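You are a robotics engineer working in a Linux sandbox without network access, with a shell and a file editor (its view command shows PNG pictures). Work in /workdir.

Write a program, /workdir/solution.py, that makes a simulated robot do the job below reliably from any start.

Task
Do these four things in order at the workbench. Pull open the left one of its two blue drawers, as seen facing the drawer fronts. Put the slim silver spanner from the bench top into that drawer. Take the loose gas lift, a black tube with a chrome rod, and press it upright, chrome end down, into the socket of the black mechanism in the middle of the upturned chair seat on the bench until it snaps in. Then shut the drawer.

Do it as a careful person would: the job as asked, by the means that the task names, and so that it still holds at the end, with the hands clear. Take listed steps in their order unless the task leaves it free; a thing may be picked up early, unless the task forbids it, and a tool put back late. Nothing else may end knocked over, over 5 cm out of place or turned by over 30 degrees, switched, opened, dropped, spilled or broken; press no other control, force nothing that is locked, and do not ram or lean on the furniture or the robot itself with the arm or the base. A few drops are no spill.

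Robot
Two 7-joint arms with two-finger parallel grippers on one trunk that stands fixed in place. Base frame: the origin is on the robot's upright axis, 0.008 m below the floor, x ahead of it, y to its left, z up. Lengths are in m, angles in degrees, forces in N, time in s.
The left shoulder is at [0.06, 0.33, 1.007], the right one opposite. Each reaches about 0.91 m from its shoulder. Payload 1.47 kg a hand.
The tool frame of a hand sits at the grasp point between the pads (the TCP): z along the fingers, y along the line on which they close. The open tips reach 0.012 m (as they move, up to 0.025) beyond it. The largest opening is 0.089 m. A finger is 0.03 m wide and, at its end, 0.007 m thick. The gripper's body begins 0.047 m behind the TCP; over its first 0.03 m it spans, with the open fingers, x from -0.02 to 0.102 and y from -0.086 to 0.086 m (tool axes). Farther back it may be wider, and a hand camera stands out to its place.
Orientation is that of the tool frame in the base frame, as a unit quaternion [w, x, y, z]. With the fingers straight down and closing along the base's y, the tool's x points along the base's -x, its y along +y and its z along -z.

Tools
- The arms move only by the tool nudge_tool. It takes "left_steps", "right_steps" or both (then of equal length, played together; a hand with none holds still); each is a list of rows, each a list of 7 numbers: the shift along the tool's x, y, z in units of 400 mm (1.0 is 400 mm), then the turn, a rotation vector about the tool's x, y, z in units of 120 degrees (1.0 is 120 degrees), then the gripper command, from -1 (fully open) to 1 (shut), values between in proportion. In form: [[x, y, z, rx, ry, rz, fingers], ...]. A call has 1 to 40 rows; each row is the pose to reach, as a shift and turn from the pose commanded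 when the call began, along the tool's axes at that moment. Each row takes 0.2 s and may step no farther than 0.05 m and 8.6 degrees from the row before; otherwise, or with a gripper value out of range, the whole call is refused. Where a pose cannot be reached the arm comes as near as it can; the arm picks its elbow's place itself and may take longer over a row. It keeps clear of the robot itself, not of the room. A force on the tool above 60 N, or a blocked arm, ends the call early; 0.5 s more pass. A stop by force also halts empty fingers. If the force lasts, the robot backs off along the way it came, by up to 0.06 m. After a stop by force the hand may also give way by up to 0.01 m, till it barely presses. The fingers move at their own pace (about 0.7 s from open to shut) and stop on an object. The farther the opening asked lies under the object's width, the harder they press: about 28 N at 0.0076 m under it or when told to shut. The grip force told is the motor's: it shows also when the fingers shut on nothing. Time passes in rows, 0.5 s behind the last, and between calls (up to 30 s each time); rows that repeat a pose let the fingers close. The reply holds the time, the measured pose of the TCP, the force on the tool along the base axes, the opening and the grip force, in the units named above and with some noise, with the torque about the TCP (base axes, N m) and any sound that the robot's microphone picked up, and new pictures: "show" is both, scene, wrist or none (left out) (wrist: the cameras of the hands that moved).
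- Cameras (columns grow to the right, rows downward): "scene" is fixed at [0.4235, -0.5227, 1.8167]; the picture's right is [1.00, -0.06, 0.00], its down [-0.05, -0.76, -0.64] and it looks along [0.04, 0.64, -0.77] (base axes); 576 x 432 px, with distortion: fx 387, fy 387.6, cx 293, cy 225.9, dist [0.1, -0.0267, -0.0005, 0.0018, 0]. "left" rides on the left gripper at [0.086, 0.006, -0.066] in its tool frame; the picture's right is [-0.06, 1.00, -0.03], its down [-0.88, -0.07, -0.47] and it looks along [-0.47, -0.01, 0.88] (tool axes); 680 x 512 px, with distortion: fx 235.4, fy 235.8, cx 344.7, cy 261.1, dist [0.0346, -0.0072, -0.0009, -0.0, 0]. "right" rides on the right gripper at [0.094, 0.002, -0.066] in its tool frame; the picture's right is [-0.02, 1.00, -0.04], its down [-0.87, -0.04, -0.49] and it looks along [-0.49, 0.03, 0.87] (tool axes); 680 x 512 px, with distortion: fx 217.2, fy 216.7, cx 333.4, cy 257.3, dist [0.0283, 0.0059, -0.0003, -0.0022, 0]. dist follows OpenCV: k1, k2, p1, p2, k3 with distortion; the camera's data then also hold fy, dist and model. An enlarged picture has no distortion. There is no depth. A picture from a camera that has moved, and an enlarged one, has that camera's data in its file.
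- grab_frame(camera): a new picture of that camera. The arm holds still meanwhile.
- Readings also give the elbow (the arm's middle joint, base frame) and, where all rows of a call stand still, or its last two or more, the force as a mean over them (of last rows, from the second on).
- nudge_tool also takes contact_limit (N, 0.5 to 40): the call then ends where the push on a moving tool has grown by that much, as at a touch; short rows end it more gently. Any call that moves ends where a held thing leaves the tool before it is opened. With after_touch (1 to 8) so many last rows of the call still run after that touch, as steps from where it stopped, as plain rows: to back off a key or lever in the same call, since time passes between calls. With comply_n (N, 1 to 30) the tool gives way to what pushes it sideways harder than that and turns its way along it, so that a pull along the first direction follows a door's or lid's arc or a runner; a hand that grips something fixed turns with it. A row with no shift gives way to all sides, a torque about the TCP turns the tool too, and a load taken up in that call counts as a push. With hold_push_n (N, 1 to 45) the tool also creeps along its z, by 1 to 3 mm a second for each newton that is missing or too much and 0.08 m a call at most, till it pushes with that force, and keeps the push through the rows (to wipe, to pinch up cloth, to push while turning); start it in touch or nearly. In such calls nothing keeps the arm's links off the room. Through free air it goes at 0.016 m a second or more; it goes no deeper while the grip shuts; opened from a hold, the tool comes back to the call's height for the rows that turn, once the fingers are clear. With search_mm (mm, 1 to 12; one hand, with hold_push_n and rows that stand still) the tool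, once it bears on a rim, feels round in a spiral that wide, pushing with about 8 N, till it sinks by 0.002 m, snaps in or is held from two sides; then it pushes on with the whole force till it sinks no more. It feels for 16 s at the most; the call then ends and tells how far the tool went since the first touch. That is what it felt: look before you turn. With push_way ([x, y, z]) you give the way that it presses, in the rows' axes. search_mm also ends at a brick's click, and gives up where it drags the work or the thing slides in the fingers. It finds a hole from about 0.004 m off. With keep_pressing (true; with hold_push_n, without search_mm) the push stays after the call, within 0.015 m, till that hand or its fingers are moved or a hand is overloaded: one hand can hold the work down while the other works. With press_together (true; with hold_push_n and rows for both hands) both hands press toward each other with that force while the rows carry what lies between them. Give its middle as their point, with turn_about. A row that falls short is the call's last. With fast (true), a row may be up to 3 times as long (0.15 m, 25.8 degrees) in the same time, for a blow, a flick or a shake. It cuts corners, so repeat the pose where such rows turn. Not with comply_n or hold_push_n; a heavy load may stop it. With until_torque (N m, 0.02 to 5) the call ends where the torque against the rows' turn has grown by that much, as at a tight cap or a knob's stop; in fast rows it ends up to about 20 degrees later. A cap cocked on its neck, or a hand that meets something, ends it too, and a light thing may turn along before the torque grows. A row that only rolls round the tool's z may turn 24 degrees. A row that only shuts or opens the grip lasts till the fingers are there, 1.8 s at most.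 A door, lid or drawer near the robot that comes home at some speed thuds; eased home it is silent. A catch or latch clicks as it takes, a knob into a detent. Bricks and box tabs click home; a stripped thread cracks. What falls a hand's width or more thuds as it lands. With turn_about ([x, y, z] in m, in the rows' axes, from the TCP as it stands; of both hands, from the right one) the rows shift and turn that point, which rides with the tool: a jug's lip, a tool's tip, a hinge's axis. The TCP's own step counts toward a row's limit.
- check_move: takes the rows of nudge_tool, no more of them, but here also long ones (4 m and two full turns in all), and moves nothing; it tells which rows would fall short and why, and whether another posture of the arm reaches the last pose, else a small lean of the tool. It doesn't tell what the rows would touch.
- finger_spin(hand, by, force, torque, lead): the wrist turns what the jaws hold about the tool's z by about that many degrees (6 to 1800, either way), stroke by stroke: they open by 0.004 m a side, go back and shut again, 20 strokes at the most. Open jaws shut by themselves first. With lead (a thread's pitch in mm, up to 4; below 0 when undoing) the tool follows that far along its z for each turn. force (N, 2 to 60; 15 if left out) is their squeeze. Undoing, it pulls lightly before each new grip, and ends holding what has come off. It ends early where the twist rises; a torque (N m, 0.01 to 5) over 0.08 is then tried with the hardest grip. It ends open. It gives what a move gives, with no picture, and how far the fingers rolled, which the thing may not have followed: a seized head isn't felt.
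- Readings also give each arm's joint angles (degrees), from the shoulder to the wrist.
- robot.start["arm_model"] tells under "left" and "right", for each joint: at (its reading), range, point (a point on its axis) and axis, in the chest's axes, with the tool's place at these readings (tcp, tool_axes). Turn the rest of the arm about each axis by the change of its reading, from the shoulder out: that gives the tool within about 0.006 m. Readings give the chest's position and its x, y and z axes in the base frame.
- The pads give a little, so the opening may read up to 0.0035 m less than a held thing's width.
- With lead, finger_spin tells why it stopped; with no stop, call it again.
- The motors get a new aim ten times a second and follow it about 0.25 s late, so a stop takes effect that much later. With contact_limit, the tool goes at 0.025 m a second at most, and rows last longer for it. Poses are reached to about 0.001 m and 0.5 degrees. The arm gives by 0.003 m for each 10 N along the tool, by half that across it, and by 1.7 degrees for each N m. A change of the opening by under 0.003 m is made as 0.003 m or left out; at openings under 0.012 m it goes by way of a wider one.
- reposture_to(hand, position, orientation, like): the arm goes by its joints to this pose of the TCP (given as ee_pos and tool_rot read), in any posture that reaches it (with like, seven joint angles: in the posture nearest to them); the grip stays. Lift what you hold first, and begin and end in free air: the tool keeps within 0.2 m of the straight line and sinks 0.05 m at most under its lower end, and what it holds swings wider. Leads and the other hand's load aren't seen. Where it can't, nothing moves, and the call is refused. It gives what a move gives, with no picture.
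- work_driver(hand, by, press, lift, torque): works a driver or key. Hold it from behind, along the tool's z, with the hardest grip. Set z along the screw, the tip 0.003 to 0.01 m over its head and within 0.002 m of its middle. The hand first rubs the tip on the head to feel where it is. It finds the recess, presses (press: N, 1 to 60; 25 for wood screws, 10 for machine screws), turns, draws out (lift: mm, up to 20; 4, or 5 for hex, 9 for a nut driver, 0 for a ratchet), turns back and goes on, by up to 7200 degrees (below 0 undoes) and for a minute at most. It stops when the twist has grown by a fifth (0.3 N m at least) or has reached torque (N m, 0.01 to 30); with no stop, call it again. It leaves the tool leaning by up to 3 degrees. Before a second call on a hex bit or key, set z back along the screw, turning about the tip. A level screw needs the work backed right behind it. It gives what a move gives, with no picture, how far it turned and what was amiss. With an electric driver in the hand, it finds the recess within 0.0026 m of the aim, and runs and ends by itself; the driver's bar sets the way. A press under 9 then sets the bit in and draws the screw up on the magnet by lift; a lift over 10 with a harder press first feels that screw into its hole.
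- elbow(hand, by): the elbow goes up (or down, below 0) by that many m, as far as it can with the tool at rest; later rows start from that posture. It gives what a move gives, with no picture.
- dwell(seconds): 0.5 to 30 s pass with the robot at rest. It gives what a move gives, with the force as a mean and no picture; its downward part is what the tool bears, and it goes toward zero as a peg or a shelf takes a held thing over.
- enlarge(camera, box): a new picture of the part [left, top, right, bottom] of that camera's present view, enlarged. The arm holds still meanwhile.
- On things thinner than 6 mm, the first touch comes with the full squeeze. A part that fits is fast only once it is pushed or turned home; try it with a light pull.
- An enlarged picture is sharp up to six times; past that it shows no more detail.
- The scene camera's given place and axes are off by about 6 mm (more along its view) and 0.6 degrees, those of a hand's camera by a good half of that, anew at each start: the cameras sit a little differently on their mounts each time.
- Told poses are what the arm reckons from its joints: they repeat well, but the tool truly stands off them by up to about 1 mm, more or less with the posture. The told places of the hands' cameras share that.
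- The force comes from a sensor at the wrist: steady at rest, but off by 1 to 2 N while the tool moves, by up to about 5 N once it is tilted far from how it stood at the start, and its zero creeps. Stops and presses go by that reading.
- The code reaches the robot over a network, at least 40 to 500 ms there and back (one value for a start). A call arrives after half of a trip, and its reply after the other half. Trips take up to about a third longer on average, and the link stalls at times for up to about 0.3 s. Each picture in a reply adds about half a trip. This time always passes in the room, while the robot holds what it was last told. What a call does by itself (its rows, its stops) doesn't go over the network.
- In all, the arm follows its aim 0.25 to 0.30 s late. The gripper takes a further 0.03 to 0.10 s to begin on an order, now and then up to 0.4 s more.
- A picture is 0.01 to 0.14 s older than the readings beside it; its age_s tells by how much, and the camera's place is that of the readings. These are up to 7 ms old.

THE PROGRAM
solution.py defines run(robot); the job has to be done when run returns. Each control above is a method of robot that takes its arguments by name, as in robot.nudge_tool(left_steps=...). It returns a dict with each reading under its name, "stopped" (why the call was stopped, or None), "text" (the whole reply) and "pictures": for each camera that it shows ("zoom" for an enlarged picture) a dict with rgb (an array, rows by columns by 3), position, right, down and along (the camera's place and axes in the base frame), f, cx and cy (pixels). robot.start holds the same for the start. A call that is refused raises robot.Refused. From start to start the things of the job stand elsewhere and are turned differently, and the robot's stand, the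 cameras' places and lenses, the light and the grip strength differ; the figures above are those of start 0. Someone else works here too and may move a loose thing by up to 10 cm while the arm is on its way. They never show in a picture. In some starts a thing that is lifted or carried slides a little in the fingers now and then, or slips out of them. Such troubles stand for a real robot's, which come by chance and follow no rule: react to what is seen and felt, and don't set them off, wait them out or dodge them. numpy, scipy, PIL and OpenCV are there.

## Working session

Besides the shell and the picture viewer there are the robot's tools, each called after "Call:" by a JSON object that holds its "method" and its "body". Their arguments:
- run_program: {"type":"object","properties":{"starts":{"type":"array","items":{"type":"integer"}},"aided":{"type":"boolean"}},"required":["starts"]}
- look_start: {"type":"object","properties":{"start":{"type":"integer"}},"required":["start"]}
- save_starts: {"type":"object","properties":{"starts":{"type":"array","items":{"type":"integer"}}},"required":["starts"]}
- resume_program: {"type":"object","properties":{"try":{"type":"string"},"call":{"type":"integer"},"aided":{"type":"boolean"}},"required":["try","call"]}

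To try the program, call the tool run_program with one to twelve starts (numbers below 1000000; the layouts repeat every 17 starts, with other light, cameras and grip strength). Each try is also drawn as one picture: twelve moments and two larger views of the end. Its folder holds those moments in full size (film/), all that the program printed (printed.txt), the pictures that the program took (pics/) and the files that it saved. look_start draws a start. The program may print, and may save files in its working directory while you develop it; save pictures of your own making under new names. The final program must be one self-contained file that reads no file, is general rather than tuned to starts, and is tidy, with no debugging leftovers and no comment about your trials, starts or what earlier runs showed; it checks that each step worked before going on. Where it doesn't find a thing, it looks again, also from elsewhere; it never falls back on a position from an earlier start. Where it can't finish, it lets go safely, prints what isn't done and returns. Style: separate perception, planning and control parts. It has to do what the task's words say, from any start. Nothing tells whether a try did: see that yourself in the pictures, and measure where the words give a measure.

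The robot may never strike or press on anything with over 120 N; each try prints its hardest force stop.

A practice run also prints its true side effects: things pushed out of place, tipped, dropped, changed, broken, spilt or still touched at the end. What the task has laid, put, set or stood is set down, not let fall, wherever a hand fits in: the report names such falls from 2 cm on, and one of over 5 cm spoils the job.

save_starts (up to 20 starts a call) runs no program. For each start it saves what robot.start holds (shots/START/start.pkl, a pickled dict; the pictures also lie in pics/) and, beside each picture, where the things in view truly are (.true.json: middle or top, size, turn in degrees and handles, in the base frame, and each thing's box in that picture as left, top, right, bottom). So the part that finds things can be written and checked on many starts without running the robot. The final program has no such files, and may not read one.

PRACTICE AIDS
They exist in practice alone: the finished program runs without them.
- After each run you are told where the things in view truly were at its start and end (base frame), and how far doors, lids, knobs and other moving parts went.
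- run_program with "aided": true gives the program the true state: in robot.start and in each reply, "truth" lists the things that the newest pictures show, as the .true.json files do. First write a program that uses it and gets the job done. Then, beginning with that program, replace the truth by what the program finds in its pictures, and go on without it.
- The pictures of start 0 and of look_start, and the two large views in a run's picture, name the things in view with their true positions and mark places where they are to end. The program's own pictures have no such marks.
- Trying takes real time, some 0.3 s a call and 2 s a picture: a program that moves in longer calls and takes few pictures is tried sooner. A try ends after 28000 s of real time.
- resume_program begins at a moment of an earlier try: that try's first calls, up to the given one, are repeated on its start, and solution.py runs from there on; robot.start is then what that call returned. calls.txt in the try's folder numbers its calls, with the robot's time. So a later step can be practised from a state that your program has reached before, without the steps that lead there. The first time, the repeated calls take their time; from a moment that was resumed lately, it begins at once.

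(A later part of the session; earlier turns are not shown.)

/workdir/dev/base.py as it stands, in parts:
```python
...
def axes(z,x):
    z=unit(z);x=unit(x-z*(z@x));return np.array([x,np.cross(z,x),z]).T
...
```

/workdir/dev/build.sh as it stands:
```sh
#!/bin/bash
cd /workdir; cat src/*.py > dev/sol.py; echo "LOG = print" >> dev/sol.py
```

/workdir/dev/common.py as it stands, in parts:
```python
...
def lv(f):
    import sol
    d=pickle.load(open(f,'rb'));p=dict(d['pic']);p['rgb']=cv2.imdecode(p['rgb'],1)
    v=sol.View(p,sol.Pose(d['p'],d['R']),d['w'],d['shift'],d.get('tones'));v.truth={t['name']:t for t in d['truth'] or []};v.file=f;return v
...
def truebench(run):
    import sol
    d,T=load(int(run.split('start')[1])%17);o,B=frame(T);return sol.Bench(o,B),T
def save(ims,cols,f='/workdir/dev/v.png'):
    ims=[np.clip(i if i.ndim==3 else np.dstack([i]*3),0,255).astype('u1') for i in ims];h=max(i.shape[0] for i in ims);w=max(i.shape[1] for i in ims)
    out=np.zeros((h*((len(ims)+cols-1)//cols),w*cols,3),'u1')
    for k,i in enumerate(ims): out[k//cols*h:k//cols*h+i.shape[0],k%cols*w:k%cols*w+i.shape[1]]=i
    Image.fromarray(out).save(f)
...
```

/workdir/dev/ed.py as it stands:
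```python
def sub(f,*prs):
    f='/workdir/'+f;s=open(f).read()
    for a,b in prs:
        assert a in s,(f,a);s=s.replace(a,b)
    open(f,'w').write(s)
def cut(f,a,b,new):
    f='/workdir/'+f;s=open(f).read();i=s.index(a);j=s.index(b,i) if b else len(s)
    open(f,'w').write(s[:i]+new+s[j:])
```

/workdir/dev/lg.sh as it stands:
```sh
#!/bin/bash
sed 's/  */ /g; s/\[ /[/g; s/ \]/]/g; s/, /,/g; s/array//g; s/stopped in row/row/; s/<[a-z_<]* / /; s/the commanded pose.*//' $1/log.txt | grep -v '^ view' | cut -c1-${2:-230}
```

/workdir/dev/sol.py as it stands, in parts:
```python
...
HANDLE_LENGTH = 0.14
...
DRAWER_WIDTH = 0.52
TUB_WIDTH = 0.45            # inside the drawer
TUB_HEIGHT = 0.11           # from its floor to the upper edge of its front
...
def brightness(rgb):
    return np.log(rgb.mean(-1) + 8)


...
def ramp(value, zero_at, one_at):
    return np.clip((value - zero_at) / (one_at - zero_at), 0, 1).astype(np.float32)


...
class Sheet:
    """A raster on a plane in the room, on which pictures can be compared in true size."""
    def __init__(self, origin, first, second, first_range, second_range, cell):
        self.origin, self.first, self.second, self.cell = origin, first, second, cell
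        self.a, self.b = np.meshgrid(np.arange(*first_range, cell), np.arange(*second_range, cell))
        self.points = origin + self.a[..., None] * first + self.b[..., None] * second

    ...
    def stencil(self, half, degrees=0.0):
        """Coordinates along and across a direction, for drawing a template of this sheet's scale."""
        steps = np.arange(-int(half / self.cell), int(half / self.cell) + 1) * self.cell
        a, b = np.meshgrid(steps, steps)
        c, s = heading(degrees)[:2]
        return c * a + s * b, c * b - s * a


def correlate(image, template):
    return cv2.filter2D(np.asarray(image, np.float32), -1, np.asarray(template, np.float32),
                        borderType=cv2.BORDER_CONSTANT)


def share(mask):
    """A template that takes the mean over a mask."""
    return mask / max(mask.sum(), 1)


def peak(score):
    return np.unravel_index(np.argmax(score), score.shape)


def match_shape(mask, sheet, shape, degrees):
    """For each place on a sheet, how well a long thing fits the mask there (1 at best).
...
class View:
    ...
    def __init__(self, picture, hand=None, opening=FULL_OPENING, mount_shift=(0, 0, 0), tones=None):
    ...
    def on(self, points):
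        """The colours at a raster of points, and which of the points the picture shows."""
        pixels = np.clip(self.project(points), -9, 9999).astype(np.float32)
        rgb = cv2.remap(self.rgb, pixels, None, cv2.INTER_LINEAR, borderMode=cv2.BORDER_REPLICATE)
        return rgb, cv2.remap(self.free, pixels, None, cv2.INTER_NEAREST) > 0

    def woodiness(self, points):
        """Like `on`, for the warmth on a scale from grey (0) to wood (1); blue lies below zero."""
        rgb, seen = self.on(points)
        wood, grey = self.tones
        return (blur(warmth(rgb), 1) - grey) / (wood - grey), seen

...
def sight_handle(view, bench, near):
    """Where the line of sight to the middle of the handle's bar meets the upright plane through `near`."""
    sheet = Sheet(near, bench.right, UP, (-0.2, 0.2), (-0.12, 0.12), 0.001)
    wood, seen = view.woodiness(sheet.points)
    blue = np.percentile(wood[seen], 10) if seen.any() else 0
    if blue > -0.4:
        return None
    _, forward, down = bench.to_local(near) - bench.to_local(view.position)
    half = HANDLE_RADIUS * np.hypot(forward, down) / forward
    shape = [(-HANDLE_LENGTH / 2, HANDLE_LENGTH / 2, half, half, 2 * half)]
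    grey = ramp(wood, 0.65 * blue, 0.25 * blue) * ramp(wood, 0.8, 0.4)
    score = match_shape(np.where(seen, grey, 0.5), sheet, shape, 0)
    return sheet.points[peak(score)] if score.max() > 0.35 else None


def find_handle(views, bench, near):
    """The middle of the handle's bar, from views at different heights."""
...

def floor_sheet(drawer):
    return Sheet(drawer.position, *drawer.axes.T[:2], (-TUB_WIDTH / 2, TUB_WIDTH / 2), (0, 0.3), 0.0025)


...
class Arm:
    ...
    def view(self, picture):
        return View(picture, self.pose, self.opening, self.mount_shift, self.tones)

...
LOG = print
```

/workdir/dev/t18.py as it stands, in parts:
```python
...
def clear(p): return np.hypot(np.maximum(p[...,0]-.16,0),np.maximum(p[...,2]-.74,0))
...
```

Call:
{"method": "run_program", "body": {"starts": [34,41,46,48,45,40,37,38], "aided": true}}

```text
start 34: the program ran to its end; ended at 254 s after 112 calls; force stops 0; side effects: none; picture: runs/016_start34/film.png
truly, at the start (base frame, m): tool drawer middle [0.726, 0.134, 0.632], slid to 0.0 (shut 0.0, open 0.36); spanner middle [0.68, 0.037, 0.762], turned 25.0 degrees; tilt mechanism middle [0.864, 0.588, 0.992], turned -52.0 degrees
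truly, at the end (base frame, m): tool drawer middle [0.726, 0.134, 0.632], slid to 0.0 (shut 0.0, open 0.36); tilt mechanism middle [0.864, 0.588, 0.992], turned -51.0 degrees; left-hand loop armrest middle [0.623, 0.499, 0.883], turned -51.0 degrees
truly, parts that move: tool drawer slides from 0 (shut) to 360 (open) mm: 0 at the start, 0 to 233.1 on the way, 0 at the end; gas lift tube of the bench seat slides from -100 (shut) to 0 (open) mm: -0 at the start, -0 to -0 on the way, -0 at the end; third swivel hood of the base turns from 0 (shut) to 360 (open) degrees: -0 at the start, -0 to -0 on the way, -0 at the end; third twin wheel of the base turns from 0 (shut) to 360 (open) degrees: 0 at the start, 0 to 0 on the way, 0 at the end; tension knob of the bench seat turns from 0 (shut) to 1440 (open) degrees: 360 at the start, 360 to 360 on the way, 360 at the end; turntable turns from 0 (shut) to 360 (open) degrees: -0 at the start, -0.1 to 0.1 on the way, 0.1 at the end; height lever of the bench seat turns from 0 (shut) to 7 (open) degrees: -0 at the start, -0 to -0 on the way, -0 at the end
!! 239.8 touch<shut stopped in row 19 (left hand): the force on the tool changed by as much as was asked; the  {'heard': 'thud'}
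All four steps are done.

start 41: the program ran to its end; ended at 110 s after 60 calls; force stops 9, the hardest at 87 N; side effects: none; picture: runs/016_start41/film.png
truly, at the start (base frame, m): tool drawer middle [0.704, 0.154, 0.616], slid to 0.0 (shut 0.0, open 0.36); spanner middle [0.665, 0.05, 0.745], turned 29.0 degrees; tilt mechanism middle [0.83, 0.612, 0.976], turned -50.0 degrees
truly, at the end (base frame, m): tool drawer middle [0.524, 0.004, 0.616], slid to 0.2343 (shut 0.0, open 0.36); spanner middle [0.665, 0.05, 0.745], turned 29.0 degrees; inside of the tool drawer top [0.551, 0.027, 0.587], turned 40.0 degrees; tilt mechanism middle [0.831, 0.613, 0.976], turned -39.0 degrees; left-hand loop armrest middle [0.615, 0.476, 0.867], turned -39.0 degrees
truly, parts that move: tool drawer slides from 0 (shut) to 360 (open) mm: 0 at the start, 0 to 234.3 on the way, 234.3 at the end; gas lift tube of the bench seat slides from -100 (shut) to 0 (open) mm: -0 at the start, -0 to -0 on the way, -0 at the end; third swivel hood of the base turns from 0 (shut) to 360 (open) degrees: -0 at the start, -0 to -0 on the way, -0 at the end; third twin wheel of the base turns from 0 (shut) to 360 (open) degrees: 0 at the start, 0 to 0 on the way, 0 at the end; fourth swivel hood of the base turns from 0 (shut) to 360 (open) degrees: -0 at the start, -0 to -0 on the way, -0 at the end; fourth twin wheel of the base turns from 0 (shut) to 360 (open) degrees: 0 at the start, 0 to 0 on the way, 0 at the end; turntable turns from 0 (shut) to 360 (open) degrees: 0.5 at the start, 0.5 to 10.8 on the way, 10.8 at the end; tension knob of the bench seat turns from 0 (shut) to 1440 (open) degrees: 360 at the start, 360 to 360 on the way, 360 at the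 end
Trouble in opening the left drawer: the drawer did not come out far enough.
!! 54.4 grip<_holding_handle<__enter__ stopped in row 1 (left hand): the held thing left the tool; the commanded pose is now the  {}
!! 55.7 _look_at_handle<_holding_handle<__enter__ stopped in row 4 (left hand): the force on the tool passed its limit at 70 N (the readings {}
!! 57.1 _look_at_handle<_holding_handle<__enter__ stopped in row 4 (left hand): the force on the tool passed its limit at 81 N (the readings {}
!! 58.8 _look_at_handle<_holding_handle<__enter__ stopped in row 5 (left hand): the force on the tool passed its limit at 87 N (the readings {}
Trouble in opening the left drawer: the drawer's handle was not seen.
!! 77.5 _look_at_handle<_holding_handle<__enter__ stopped in row 4 (left hand): the force on the tool passed its limit at 64 N (the readings {}
!! 78.9 _look_at_handle<_holding_handle<__enter__ stopped in row 4 (left hand): the force on the tool passed its limit at 63 N (the readings {}
!! 80.6 _look_at_handle<_holding_handle<__enter__ stopped in row 5 (left hand): the force on the tool passed its limit at 84 N (the readings {}
Trouble in opening the left drawer: the drawer's handle was not seen.
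!! 99.0 _look_at_handle<_holding_handle<__enter__ stopped in row 3 (left hand): the force on the tool passed its limit at 60 N (the readings {}
!! 100.5 _look_at_handle<_holding_handle<__enter__ stopped in row 4 (left hand): the force on the tool passed its limit at 70 N (the readings {}
!! 102.1 _look_at_handle<_holding_handle<__enter__ stopped in row 5 (left hand): the force on the tool passed its limit at 80 N (the readings {}
Trouble in opening the left drawer: the drawer's handle was not seen.
Not done: opening the left drawer, putting the spanner into it, pressing the gas lift into the seat, shutting the drawer.

start 46: the program ran to its end; ended at 116 s after 62 calls; force stops 0; side effects: none; picture: runs/016_start46/film.png
truly, at the start (base frame, m): tool drawer middle [0.755, 0.095, 0.624], slid to 0.0 (shut 0.0, open 0.36); spanner middle [0.717, -0.019, 0.753], turned 46.0 degrees; tilt mechanism middle [0.889, 0.55, 0.984], turned -51.0 degrees
truly, at the end (base frame, m): tool drawer middle [0.578, -0.048, 0.624], slid to 0.2273 (shut 0.0, open 0.36); spanner middle [0.717, -0.019, 0.753], turned 46.0 degrees; inside of the tool drawer top [0.605, -0.026, 0.596], turned 39.0 degrees; tilt mechanism middle [0.889, 0.55, 0.984], turned -51.0 degrees; left-hand loop armrest middle [0.649, 0.46, 0.875], turned -51.0 degrees
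truly, parts that move: tool drawer slides from 0 (shut) to 360 (open) mm: 0 at the start, 0 to 227.3 on the way, 227.3 at the end; gas lift tube of the bench seat slides from -100 (shut) to 0 (open) mm: -0 at the start, -0 to -0 on the way, -0 at the end
Trouble in opening the left drawer: the drawer's handle was not seen.
Trouble in opening the left drawer: the drawer's handle was not seen.
Trouble in opening the left drawer: the drawer's handle was not seen.
Trouble in opening the left drawer: the drawer's handle was not seen.
Not done: opening the left drawer, putting the spanner into it, pressing the gas lift into the seat, shutting the drawer.

start 48: the program ran to its end; ended at 445 s after 197 calls; force stops 0; side effects: none; picture: runs/016_start48/film.png
truly, at the start (base frame, m): tool drawer middle [0.767, 0.161, 0.618], slid to 0.0 (shut 0.0, open 0.36); spanner middle [0.733, 0.051, 0.747], turned 58.0 degrees; tilt mechanism middle [0.85, 0.629, 0.978], turned -45.0 degrees
truly, at the end (base frame, m): tool drawer middle [0.767, 0.161, 0.618], slid to 0.0 (shut 0.0, open 0.36); tilt mechanism middle [0.85, 0.629, 0.978], turned -45.0 degrees; left-hand loop armrest middle [0.621, 0.512, 0.869], turned -45.0 degrees
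truly, parts that move: tool drawer slides from 0 (shut) to 360 (open) mm: 0 at the start, 0 to 244.2 on the way, 0 at the end; gas lift tube of the bench seat slides from -100 (shut) to 0 (open) mm: -0 at the start, -0 to -0 on the way, -0 at the end; tension knob of the bench seat turns from 0 (shut) to 1440 (open) degrees: 360 at the start, 360 to 360 on the way, 360 at the end; height lever of the bench seat turns from 0 (shut) to 7 (open) degrees: -0 at the start, -0 to -0 on the way, -0 at the end; driver bit turns from 0 (shut) to 360 (open) degrees: -0 at the start, -0 to -0 on the way, -0 at the end
!! 79.3 go<to<_lay stopped in row 4 (right hand): the held thing left the tool; the commanded pose is now the {}
Trouble in putting the spanner into it: the right hand did not get where it should: stopped in row 4 (right hand): the held thing left the tool; the commanded pose is now the measured one.
Trouble in pressing the gas lift into the seat: the left hand did not get where it should: out of reach.
Trouble in pressing the gas lift into the seat: the left hand did not get where it should: out of reach.
Trouble in pressing the gas lift into the seat: the left hand did not get where it should: out of reach.
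!! 432.9 touch<shut stopped in row 15 (left hand): the force on the tool changed by as much as was asked; the  {'heard': 'thud'}
All four steps are done.

start 45: the program ran to its end; ended at 231 s after 113 calls; force stops 0; side effects: none; picture: runs/016_start45/film.png
truly, at the start (base frame, m): tool drawer middle [0.648, 0.284, 0.625], slid to 0.0 (shut 0.0, open 0.36); spanner middle [0.606, 0.18, 0.755], turned 47.0 degrees; tilt mechanism middle [0.769, 0.743, 0.985], turned -49.0 degrees
truly, at the end (base frame, m): tool drawer middle [0.648, 0.284, 0.625], slid to 0.0 (shut 0.0, open 0.36); tilt mechanism middle [0.769, 0.743, 0.985], turned -49.0 degrees; left-hand loop armrest middle [0.532, 0.646, 0.876], turned -49.0 degrees
truly, parts that move: tool drawer slides from 0 (shut) to 360 (open) mm: 0 at the start, 0 to 216.2 on the way, 0 at the end; gas lift tube of the bench seat slides from -100 (shut) to 0 (open) mm: -0 at the start, -0 to -0 on the way, -0 at the end; third swivel hood of the base turns from 0 (shut) to 360 (open) degrees: 0 at the start, 0 to 0 on the way, 0 at the end; tension knob of the bench seat turns from 0 (shut) to 1440 (open) degrees: 360 at the start, 360 to 360 on the way, 360 at the end; turntable turns from 0 (shut) to 360 (open) degrees: -0 at the start, -0 to -0 on the way, -0 at the end; height lever of the bench seat turns from 0 (shut) to 7 (open) degrees: -0 at the start, -0 to -0 on the way, -0 at the end; driver bit turns from 0 (shut) to 360 (open) degrees: -0 at the start, -0 to -0 on the way, -0 at the end
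!! 218.1 touch<shut stopped in row 15 (left hand): the force on the tool changed by as much as was asked; the  {'heard': 'thud'}
All four steps are done.

start 40: the program ran to its end; ended at 233 s after 115 calls; force stops 0; side effects: none; picture: runs/016_start40/film.png
truly, at the start (base frame, m): tool drawer middle [0.718, 0.194, 0.62], slid to 0.0 (shut 0.0, open 0.36); spanner middle [0.68, 0.075, 0.749], turned 25.0 degrees; tilt mechanism middle [0.855, 0.648, 0.98], turned -51.0 degrees
truly, at the end (base frame, m): tool drawer middle [0.718, 0.194, 0.62], slid to -0.0 (shut 0.0, open 0.36); tilt mechanism middle [0.855, 0.648, 0.98], turned -51.0 degrees; left-hand loop armrest middle [0.614, 0.559, 0.871], turned -51.0 degrees
truly, parts that move: tool drawer slides from 0 (shut) to 360 (open) mm: 0 at the start, 0 to 239.6 on the way, -0 at the end; gas lift tube of the bench seat slides from -100 (shut) to 0 (open) mm: -0 at the start, -0 to -0 on the way, -0 at the end; tension knob of the bench seat turns from 0 (shut) to 1440 (open) degrees: 360 at the start, 360 to 360 on the way, 360 at the end; turntable turns from 0 (shut) to 360 (open) degrees: -0 at the start, -0 to 0.1 on the way, 0 at the end; height lever of the bench seat turns from 0 (shut) to 7 (open) degrees: -0 at the start, -0 to -0 on the way, -0 at the end
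!! 220.5 touch<shut stopped in row 20 (left hand): the force on the tool changed by as much as was asked; the  {'heard': 'thud'}
All four steps are done.

start 37: the program ran to its end; ended at 255 s after 114 calls; force stops 0; side effects: bench mech lift on the floor; picture: runs/016_start37/film.png
truly, at the start (base frame, m): tool drawer middle [0.739, 0.132, 0.634], slid to 0.0 (shut 0.0, open 0.36); spanner middle [0.694, 0.024, 0.763], turned 35.0 degrees; tilt mechanism middle [0.871, 0.588, 0.994], turned -51.0 degrees
truly, at the end (base frame, m): tool drawer middle [0.559, -0.015, 0.634], slid to 0.2326 (shut 0.0, open 0.36); spanner middle [0.512, -0.036, 0.609], turned 130.0 degrees; inside of the tool drawer top [0.586, 0.007, 0.606], turned 39.0 degrees; tilt mechanism middle [0.871, 0.588, 0.994], turned -51.0 degrees; left-hand loop armrest middle [0.631, 0.497, 0.885], turned -51.0 degrees
truly, parts that move: tool drawer slides from 0 (shut) to 360 (open) mm: 0 at the start, 0 to 232.6 on the way, 232.6 at the end; gas lift tube of the bench seat slides from -100 (shut) to 0 (open) mm: -0 at the start, -0 to -0 on the way, -0 at the end; third swivel hood of the base turns from 0 (shut) to 360 (open) degrees: 0 at the start, 0 to 0 on the way, 0 at the end; third twin wheel of the base turns from 0 (shut) to 360 (open) degrees: 0 at the start, 0 to 0 on the way, 0 at the end; tension knob of the bench seat turns from 0 (shut) to 1440 (open) degrees: 360 at the start, 360 to 360 on the way, 360 at the end; turntable turns from 0 (shut) to 360 (open) degrees: -0 at the start, -0 to -0 on the way, -0 at the end; height lever of the bench seat turns from 0 (shut) to 7 (open) degrees: -0 at the start, -0 to -0 on the way, -0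 at the end; driver bit turns from 0 (shut) to 360 (open) degrees: -0 at the start, -0 to -0 on the way, -0 at the end
!! 153.6 go<to<_bring stopped in row 8 (left hand): the held thing left the tool; the commanded pose is now the  {'heard': 'thud'}
Trouble in pressing the gas lift into the seat: the left hand did not get where it should: stopped in row 8 (left hand): the held thing left the tool; the commanded pose is now the measured one.
!! 187.9 go<to<_bring stopped in row 7 (left hand): the held thing left the tool; the commanded pose is now the  {'heard': 'thud'}
Trouble in pressing the gas lift into the seat: the left hand did not get where it should: stopped in row 7 (left hand): the held thing left the tool; the commanded pose is now the measured one.
!! 189.4 grip<rest  {'heard': 'thud, thud'}
Trouble in pressing the gas lift into the seat: it was not found on the bench top.
Trouble in pressing the gas lift into the seat: it was not found on the bench top.
Not done: pressing the gas lift into the seat, shutting the drawer.

start 38: the program ran to its end; ended at 244 s after 113 calls; force stops 0; side effects: none; picture: runs/016_start38/film.png
truly, at the start (base frame, m): tool drawer middle [0.753, 0.218, 0.622], slid to 0.0 (shut 0.0, open 0.36); spanner middle [0.731, 0.108, 0.751], turned 36.0 degrees; tilt mechanism middle [0.823, 0.688, 0.982], turned -43.0 degrees
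truly, at the end (base frame, m): tool drawer middle [0.753, 0.218, 0.622], slid to 0.0 (shut 0.0, open 0.36); tilt mechanism middle [0.822, 0.687, 0.982], turned -43.0 degrees; left-hand loop armrest middle [0.598, 0.563, 0.873], turned -43.0 degrees
truly, parts that move: tool drawer slides from 0 (shut) to 360 (open) mm: 0 at the start, 0 to 243.2 on the way, 0 at the end; gas lift tube of the bench seat slides from -100 (shut) to 0 (open) mm: -0 at the start, -0 to -0 on the way, -0 at the end; third swivel hood of the base turns from 0 (shut) to 360 (open) degrees: 0 at the start, 0 to 0 on the way, 0 at the end; third twin wheel of the base turns from 0 (shut) to 360 (open) degrees: 0 at the start, 0 to 0 on the way, 0 at the end; tension knob of the bench seat turns from 0 (shut) to 1440 (open) degrees: 360 at the start, 360 to 360 on the way, 360 at the end; turntable turns from 0 (shut) to 360 (open) degrees: -0 at the start, -0 to 0.4 on the way, 0.4 at the end; height lever of the bench seat turns from 0 (shut) to 7 (open) degrees: -0 at the start, -0 to -0 on the way, -0 at the end; driver bit turns from 0 (shut) to 360 (open) degrees: -0 at the start, -0 to -0 on the way, -0 at the end
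!! 230.8 touch<shut stopped in row 17 (left hand): the force on the tool changed by as much as was asked; the  {'heard': 'thud'}
All four steps are done.
```

```bash
cd /workdir/dev; bash lg.sh ../runs/016_start41 150 | sed -n '1,24p'; python -c "
from common import *
import sol
ims=[]
for r in ('41','46','34'):
    fs=sorted(glob.glob(f'/workdir/runs/016_start{r}/v*look_at_handle*.pkl'))
    ims+=[lv(f).rgb for f in fs[:2]]
save([ims[i] for i in (0,2,4,1,3,5)],3)
"
```

```text
5.4 travel r rep [0.4342,-0.3968,1.1676] F [0.2,-0.2,-0.3] T [0.03,0.01,0.01] w 0.0888 q [-7,-33,-2,121,-2,72,1] 
8.9 travel l rep [0.4345,0.396,1.1664] F [0.3,0.1,-0.4] T [-0.01,0.03,-0.01] w 0.0888 q [-8,-33,-2,120,-1,72,1] 
12.7 travel l rep [0.4692,-0.0702,0.9155] F [0.0,-0.2,0.2] T [0.0,0.02,0.02] w 0.0888 q [63,35,0,88,-52,85,-146] 
14.5 go l nud [0.4535,-0.0835,0.7809] F [-0.1,-0.2,0.1] T [0.01,0.01,0.01] w 0.0888 q [64,49,1,86,-53,78,-135] 
16.3 go l nud [0.4538,-0.0818,0.6749] F [-0.4,-0.2,0.3] T [-0.01,0.01,-0.02] w 0.0888 q [66,66,-1,76,-56,77,-128] 
EST handle [0.5461 0.0193 0.6322] 0.7420000000000002
17.8 grip l nud [0.454,-0.0821,0.6757] F [0.1,-0.3,0.3] T [0.0,0.05,0.04] w 0.034 q [66,66,-1,76,-56,77,-128] 
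19.4 _look_at_handle l nud [0.5227,-0.0076,0.6678] F [0.0,-0.2,0.4] T [-0.02,0.04,0.02] w 0.034 q [50,57,1,89,-56,59,-136] 
 handle seen off by -0.0008957542075382124
20.4 go l nud [0.5259,-0.003,0.66] F [0.0,-0.2,0.3] T [0.0,0.02,0.01] w 0.034 q [50,57,-1,90,-55,57,-136] 
22.9 _holding_handle l nud [0.5423,0.0149,0.6379] F [0.0,-0.2,0.4] T [-0.01,0.03,0.02] w 0.034 q [49,60,-3,88,-57,54,-135] 
24.1 grip l nud [0.5424,0.0152,0.6381] F [0.6,0.8,1.8] T [0.11,0.12,-0.14] w 0.0116 q [49,60,-3,88,-57,54,-136] 
31.0 open l nud [0.363,-0.1353,0.638] F [7.3,9.5,2.2] T [0.04,0.01,-0.04] w 0.0116 q [67,68,7,72,-47,75,-129] 
32.9 grip l nud [0.3628,-0.1353,0.6379] F [0.0,-0.1,0.3] T [-0.02,0.02,0.01] w 0.0343 q [67,68,7,72,-47,75,-129] 
34.1 _holding_handle l nud [0.3375,-0.1644,0.6673] F [0.2,-0.2,0.1] T [0.0,0.04,0.04] w 0.0343 q [69,67,8,69,-45,79,-130] 
35.0 _look_at_handle l nud [0.3422,-0.1584,0.6671] F [0.1,-0.1,0.0] T [0.01,0.01,0.02] w 0.0343 q [68,66,8,70,-45,79,-130] 
 handle seen off by 0.5578652989147692
36.6 go l nud [0.3422,-0.158,0.7676] F [0.1,-0.3,0.4] T [0.01,0.03,0.02] w 0.0343 q [67,53,10,76,-44,84,-134] 
38.5 go l nud [0.4539,-0.0582,0.9028] F [0.1,-0.2,0.1] T [0.0,0.04,0.02] w 0.0343 q [60,34,5,91,-53,87,-143] 
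TROUBLE the drawer did not come out far enough
39.6 rest l nud [0.4535,-0.0585,0.9469] F [0.2,0.1,-0.2] T [0.01,0.02,0.01] w 0.0343 q [60,31,6,89,-52,90,-146] 
40.8 grip l nud [0.4536,-0.0586,0.9471] F [0.0,0.0,0.1] T [-0.02,0.01,0.0] w 0.0888 q [60,31,6,89,-52,90,-146] 
44.6 travel l rep [0.4342,0.3956,1.1667] F [0.6,-0.4,0.1] T [0.05,0.08,0.03] w 0.0888 q [-7,-33,-2,120,-1,72,1] 
48.3 travel l rep [0.4541,-0.0589,0.902] F [0.0,0.2,0.2] T [-0.04,0.02,-0.02] w 0.0888 q [63,35,1,91,-50,86,-143] 
```

View /workdir/dev/v.png

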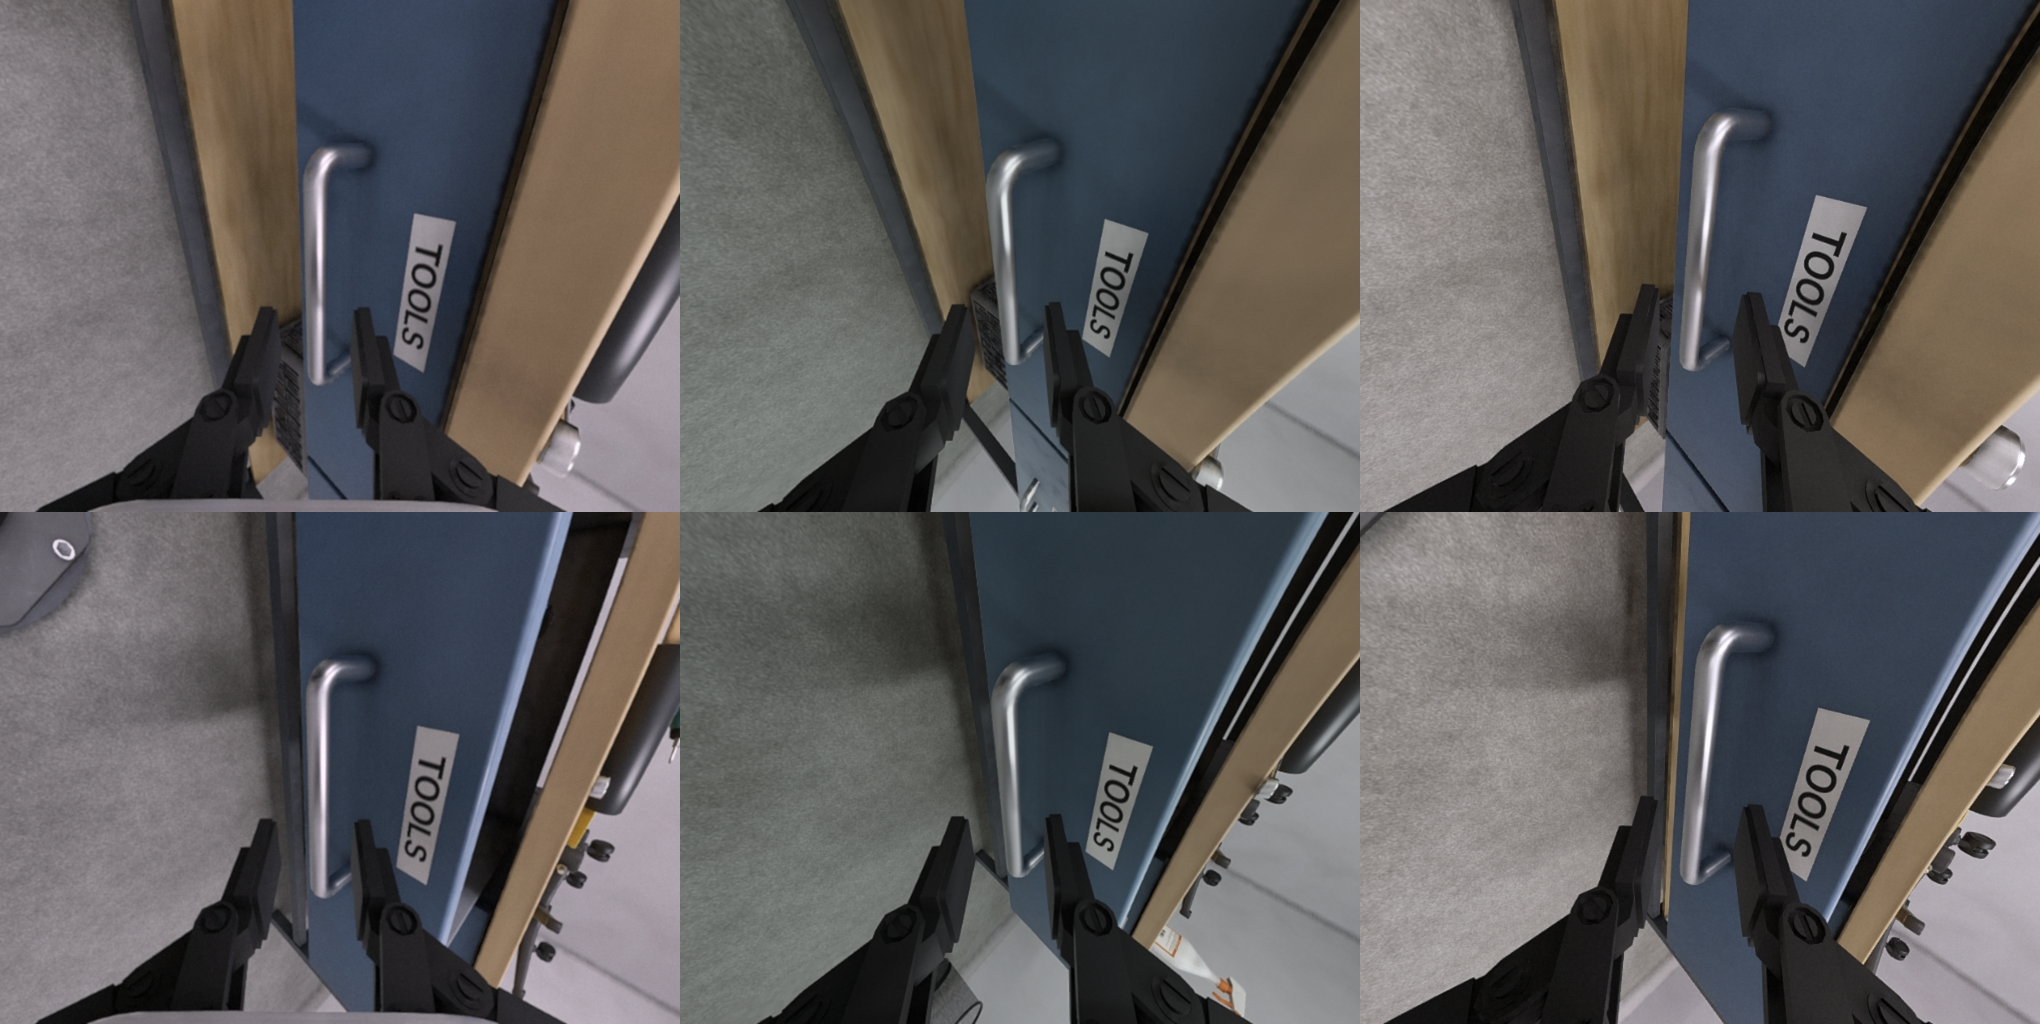

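```bash
cd /workdir/dev; bash lg.sh ../runs/016_start48 130 | grep -v 'tube end' | grep -B5 -m2 TROUBLE | tail -7; bash lg.sh ../runs/016_start48 130 | grep -E 'EST|press'; echo; bash lg.sh ../runs/016_start37 150 | sed -n '/EST socket/,$p' | head -32;  bash lg.sh ../runs/016_start34 150 | grep -A2 ' shut '
```

```text
--
209.5 __exit__ l nud [0.7171,0.2006,1.2531] F [0.1,0.4,-9.2] T [0.04,-0.05,-0.02] w 0.0488 q [21,4,-10,94,175,8,-175] 
216.7 __exit__ l nud [0.7153,0.1961,0.9413] F [-0.3,-0.3,-9.1] T [0.01,-0.07,0.01] w 0.0488 q [14,44,-5,58,4,78,-33] 
219.3 __exit__ l nud [0.715,0.1991,0.8081] F [0.0,-0.3,-9.5] T [-0.01,-0.04,0.01] w 0.0488 q [14,49,-4,71,4,60,-34] 
224.7 touch l nud [0.7159,0.1983,0.7685] F [-0.6,0.0,-5.7] T [0.05,0.02,0.02] w 0.0488 q [14,53,-4,71,4,56,-34] row 24 (left hand)
225.9 grip l nud [0.7154,0.1991,0.7684] F [0.2,0.0,-0.2] T [-0.01,0.04,0.01] w 0.0884 q [14,53,-4,71,4,56,-34] 
TROUBLE the left hand did not get where it should: out of reach
EST handle [0.6205 0.0139 0.6324] 0.7415000000000003
EST socket [0.8431 0.6356 1.0119]
EST depth 0.037198478533865265 [-0.0006 -0.0004 -0.0372]
393.3 press l nud [0.8395,0.6338,1.1706] F [-0.7,0.3,10.5] T [-0.01,0.02,-0.04] w 0.0488 q [-166,-60,113,58,149,16,-97] 
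395.9 press l nud [0.8403,0.6345,1.1684] F [2.3,1.9,22.5] T [0.09,-0.26,-0.03] w 0.0488 q [-166,-60,112,58,150,17,-97] {'heard': '
398.1 _press_home l nud [0.8402,0.6345,1.1681] F [1.8,2.0,22.9] T [-0.03,0.06,-0.21] w 0.0488 q [-166,-61,112,58,151,17,-97] 

EST socket [0.8669 0.5963 1.0329]
130.5 travel l rep [0.5843,0.1506,1.061] F [0.0,0.2,-0.1] T [-0.03,0.01,-0.04] w 0.0888 q [11,-4,8,115,1,44,-1] 
 shape 0.68 0.96 Bar(point=([0.6908,0.1944,0.7852]),along=([0.6315,-0.7753,0.]))
135.7 travel l rep [0.6874,0.1833,1.0401] F [-0.4,0.3,0.2] T [-0.04,-0.06,0.0] w 0.0888 q [12,40,3,48,-2,92,-37] 
137.7 go l nud [0.7037,0.1782,0.8785] F [-0.2,0.2,0.4] T [-0.02,-0.03,-0.01] w 0.0888 q [11,43,3,69,-2,67,-36] 
 shape 0.68 0.95 Bar(point=([0.681 ,0.2025,0.7852]),along=([0.6315,-0.7753,0.]))
141.7 go l nud [0.7026,0.1761,0.8384] F [-0.4,0.0,0.4] T [0.0,-0.09,-0.01] w 0.0888 q [12,45,3,72,-3,62,-36] 
144.5 go l nud [0.7027,0.1762,0.788] F [0.0,0.2,0.6] T [-0.02,-0.02,0.0] w 0.0888 q [12,49,2,74,-1,57,-37] 
146.3 grip l nud [0.7023,0.1762,0.7878] F [-1.3,0.6,0.9] T [-0.25,-0.14,-0.03] w 0.0492 q [12,49,2,74,-1,57,-37] 
148.3 go l nud [0.7022,0.1752,0.8279] F [0.0,-0.6,-8.7] T [-0.02,-0.06,-0.01] w 0.0492 q [12,46,2,72,-2,62,-36] 
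150.7 go l nud [0.7017,0.1761,0.9598] F [-0.2,0.1,-8.8] T [-0.07,-0.09,-0.01] w 0.0492 q [12,42,2,58,-1,80,-37] 
 tube end 0.002 0.96 0.41 0.56
 held Bar(point=([-0.0199,-0.0003,0.0034]),along=([1. ,-0.0014,-0.0058]))
153.6 go l nud [0.7015,0.1765,1.0419] F [-0.1,-0.2,0.3] T [0.05,0.02,-0.03] w 0.0 q [9,20,4,87,6,52,-34] row 8 (left hand): the held thing left the to
TROUBLE the left hand did not get where it should: row 8 (left hand): the held thing left the tool; 
155.0 grip l nud [0.7015,0.1764,1.0419] F [-0.3,-0.2,0.1] T [0.05,-0.02,-0.02] w 0.0885 q [9,20,4,87,6,52,-34] 
157.1 travel l rep [0.4336,0.3963,1.1669] F [-0.3,0.0,-0.2] T [0.02,-0.05,-0.02] w 0.0885 q [-8,-33,-1,121,-1,72,1] 
158.5 travel l rep [0.5841,0.1496,1.0599] F [0.3,-0.4,0.1] T [0.08,0.07,-0.01] w 0.0885 q [6,-4,13,114,1,44,0] 
 shape 0.68 0.97 Bar(point=([0.7002,0.1846,0.7852]),along=([0.6841,-0.7294,0.]))
163.8 travel l rep [0.6858,0.1774,1.0409] F [0.0,-0.2,0.0] T [0.03,-0.01,0.0] w 0.0885 q [11,40,5,48,-3,92,-32] 
166.0 go l nud [0.7148,0.1698,0.878] F [-0.2,-0.5,0.0] T [0.07,-0.05,0.0] w 0.0885 q [11,47,5,63,-4,70,-31] 
 shape 0.68 0.95 Bar(point=([0.689 ,0.1937,0.7852]),along=([0.6841,-0.7294,0.]))
170.2 go l nud [0.712,0.1688,0.8384] F [-0.4,0.1,0.1] T [0.0,-0.07,-0.01] w 0.0885 q [11,48,5,68,-4,64,-31] 
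173.2 go l nud [0.7122,0.1683,0.788] F [0.2,-0.1,0.4] T [0.01,0.04,-0.01] w 0.0885 q [11,52,5,69,-5,59,-30] 
175.0 grip l nud [0.7118,0.1688,0.7873] F [-1.5,0.7,1.2] T [-0.05,-0.08,-0.01] w 0.0492 q [11,52,5,70,-5,59,-30] 
177.1 go l nud [0.7128,0.1689,0.8276] F [-0.1,0.1,-9.1] T [-0.08,-0.08,0.0] w 0.0492 q [11,49,5,68,-4,63,-31] 
179.2 go l nud [0.7128,0.1681,0.9606] F [-0.1,-0.2,-9.3] T [-0.04,-0.1,-0.01] w 0.0492 q [11,46,5,51,-4,83,-31] 
 tube end 0.002 0.98 0.38 0.56
 held Bar(point=([-0.0196,-0.0001,0.006]),along=([0.9998,-0.0022,-0.0175]))
185.2 go l nud [0.708,0.1694,1.2791] F [0.1,-0.7,-8.4] T [0.06,0.2,0.02] w 0.0492 q [32,5,-18,87,174,1,-172] 
 tube end -0.0005 1.0 0.47 0.62
 held Bar(point=([-0.0201,0.0001,0.0063]),along=([0.9998,-0.0017,-0.0199]))
235.3 shut l nud [0.5402,-0.0149,0.6528] F [-10.2,-4.5,2.3] T [-0.17,-0.07,-0.15] w 0.0115 q [50,61,0,85,-56,57,-139] 
239.8 touch l nud [0.5607,0.0013,0.6527] F [-0.6,1.0,1.3] T [-0.18,0.2,-0.24] w 0.0115 q [48,61,-1,84,-56,56,-140] row 19 (left hand): the force on th
241.0 grip l nud [0.5606,0.0021,0.653] F [0.2,-0.1,0.2] T [-0.01,0.03,0.01] w 0.0344 q [48,61,-2,84,-56,57,-140] 
```

View /workdir/runs/016_start37/film.png

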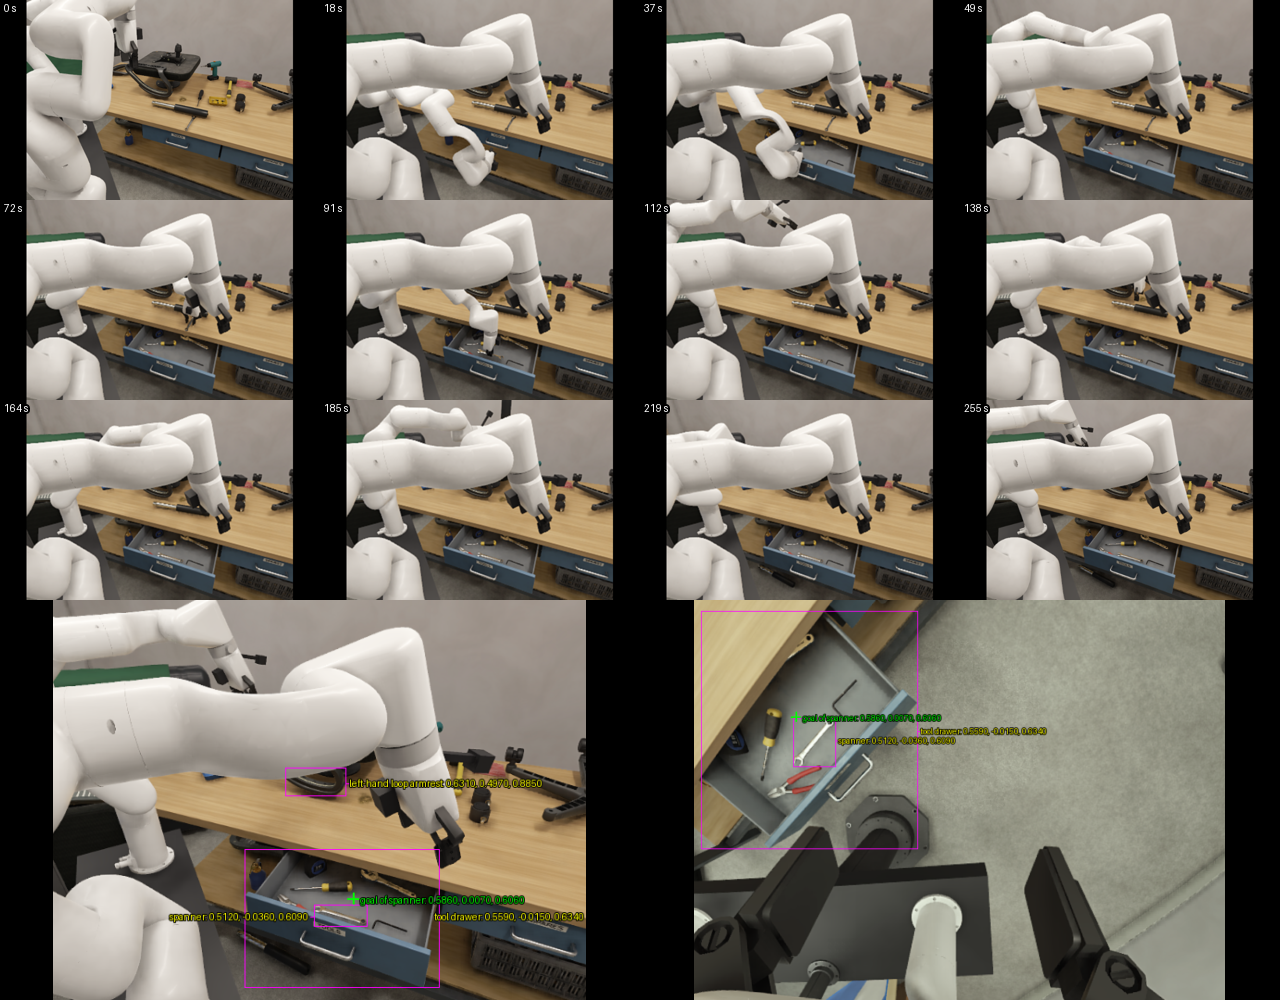

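```bash
cd /workdir/dev; python - <<'EOF'
from ed import *
sub('src/22_bench.py',('''    shape = [(-HANDLE_LENGTH / 2, HANDLE_LENGTH / 2, half, half, 2 * half)]
    grey = ramp(wood, 0.65 * blue, 0.25 * blue) * ramp(wood, 0.8, 0.4)
    score = match_shape(np.where(seen, grey, 0.5), sheet, shape, 0)
    return''','''    ends = np.linspace(-0.47, 0.47, 6) * HANDLE_LENGTH
    shape = [(first, last, 0.8 * half, 1.1 * half, 2 * half) for first, last in zip(ends, ends[1:])]
    light = brightness(view.on(sheet.points)[0])
    steel = ramp(light - np.median(light[seen & (wood < blue)]), 0.1, 0.6) * ramp(wood, 0.8, 0.4)
    along, up = sheet.stencil(HANDLE_LENGTH / 2)
    blue_above = correlate(ramp(wood, 0.25 * blue, 0.6 * blue), share((up > 1.3 * half) & (up < 3 * half)))
    score = match_shape(np.where(seen, steel, 0.5), sheet, shape, 0) * blue_above
    LOG('   handle score', score.max().round(2), score[np.abs(sheet.b - sheet.b[peak(score)]) > 0.015].max().round(2))
    return'''),("    along, up = sheet.stencil(HANDLE_LENGTH / 2)\n","    up = sheet.stencil(HANDLE_LENGTH / 2)[1]\n"),
('''def floor_sheet''','''def find_gap(view, bench, shut_handle):
    """How far the drawer stands out, from above: the blue upper edge of its front ends at the grey tub."""
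    sheet = Sheet(shut_handle + bench.axes @ FRONT_OFFSET, bench.right, bench.inward, (-0.2, 0.2), (-0.38, 0), 0.001)
    wood, seen = view.woodiness(sheet.points)
    profile = np.median(ramp(wood, -0.3, -1.2) * seen, axis=1)
    fall = -ndimage.gaussian_filter1d(profile, 2, order=1)
    LOG('   gap score', fall.max().round(3), -sheet.b[np.argmax(fall), 0], fall[np.abs(np.arange(len(fall)) - np.argmax(fall)) > 10].max().round(3))
    return -sheet.b[np.argmax(fall), 0] if fall.max() > 0.04 else None


def floor_sheet'''))
sub('src/10_head.py',("TUB_WIDTH =","FRONT_OFFSET = (0, 0.052, 0.066)    # from the bar to the upper back edge of the front, in the bench's axes\nTUB_WIDTH ="))
EOF
bash build.sh; cat > t19.py <<'EOF'
from common import *
import sol,sys
from sol import *
L=[];sol.LOG=lambda *a:L.append(a[1:])
for run in sorted(glob.glob('/workdir/runs/'+sys.argv[1])):
    B,T=truebench(run);h=np.array(T['tool drawer']['handles'][0]);out=[]
    fs=sorted(glob.glob(run+'/v*_h[12].pkl')+glob.glob(run+'/v*look_from-__init__.pkl')+glob.glob(run+'/v*look_from-_locate-*.pkl'))[:2]
    if len(fs)<2: continue
    vs=[lv(f) for f in fs]
    if '009' in run:
        t=lv(glob.glob(run+'/v*_r_start.pkl')[0]).tones
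        for v in vs: v.tones=t
    L.clear();p=find_handle(vs,B,h+B.axes@[.02,.01,.01]);out+=[np.array(L).ravel(),None if p is None else ((p-h)@B.axes*1000).round(1)]
    for f in sorted(glob.glob(run+'/v*_tub.pkl')+glob.glob(run+'/v*_look_into_drawer*.pkl'))[:1]:
        v=lv(f)
        if '009' in run: v.tones=lv(glob.glob(run+'/v*_l_start.pkl')[0]).tones
        L.clear();g=find_gap(v,B,h);t=v.truth.get('tool drawer');out+=['gap',L[0][0],L[0][2],g and t and round((g-t['now'])*1000,1)]
    print(run[14:],*out)
EOF
OMP_NUM_THREADS=1 python t19.py '0[01][569]*'
```

```text
009_start12 [0.93 0.09 0.88 0.09] [-0.6 -3.4  1.7] gap 0.159 0.028 -9.0
009_start14 [0.89 0.06 0.9  0.08] [-4.4 -1.   0.8] gap 0.111 0.021 -229.8
009_start18 [0.9  0.07 0.85 0.1 ] [-1.7 -3.2  1.5] gap 0.079 0.059 -9.2
009_start2 [0.88 0.08 0.86 0.09] [-4.4 -2.   1.7] gap 0.169 0.02 -11.4
009_start21 [0.93 0.07 0.92 0.09] [ 0.8 -0.7 -0.6] gap 0.136 0.011 -8.0
009_start22 [0.85 0.07 0.88 0.  ] [ 1.1 -5.2  1.6] gap 0.072 0.06 -6.1
009_start26 [0.94 0.08 0.94 0.08] [-2.1 -2.2  0.1] gap 0.117 0.003 -9.3
009_start27 [0.89 0.07 0.89 0.03] [-3.9 -0.9  1.3] gap 0.135 0.004 -9.5
009_start28 [0.86 0.04 0.82 0.05] [-2.1  0.4 -1.7] gap 0.12 0.028 -6.7
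009_start32 [0.93 0.07 0.87 0.03] [-2.1 -0.9  0.5] gap 0.078 0.034 -11.3
009_start4 [0.88 0.07 0.91 0.09] [-3.1 -0.6 -1.5] gap 0.138 0.01 -9.2
009_start9 [0.89 0.07 0.92 0.03] [-3.5  1.5 -2.4] gap 0.134 0.023 -11.6
015_start0 [0.9  0.14 0.82 0.08] [ 1.  -0.6 -0.7] gap 0.135 0.01 -8.4
015_start11 [0.86 0.05 0.81 0.  ] [ 0.  -1.2  0.7] gap 0.143 0.016 -8.8
015_start2 [0.91 0.13 0.79 0.09] [3.3 0.  0.2] gap 0.161 0.021 -10.7
015_start5 [0.95 0.09 0.84 0.01] [ 1.1 -0.2  0.3] gap 0.139 0.011 -8.6
016_start34 [0.87 0.11 0.81 0.05] [-1.  -1.7  2.6] gap 0.148 0.017 -10.1
016_start37 [0.92 0.14 0.77 0.05] [-0.4 -0.8 -2.4] gap 0.129 0.004 -10.6
016_start38 [0.93 0.12 0.83 0.04] [-1.1 -0.5 -0.4] gap 0.147 0.036 -10.2
016_start40 [0.91 0.14 0.83 0.04] [ 5.6  1.3 -0.6] gap 0.131 0.013 -6.6
016_start41 [0.94 0.12 0.87 0.09] [ 4.3 -0.3  1.5]
016_start45 [0.92 0.14 0.83 0.06] [ 0.6 -1.  -0.1] gap 0.155 0.018 -10.2
016_start46 [0.97 0.1  0.84 0.  ] [1.  0.3 0.3]
016_start48 [0.96 0.16 0.87 0.06] [ 2.9 -2.5 -0.2] gap 0.15 0.026 -8.0
```

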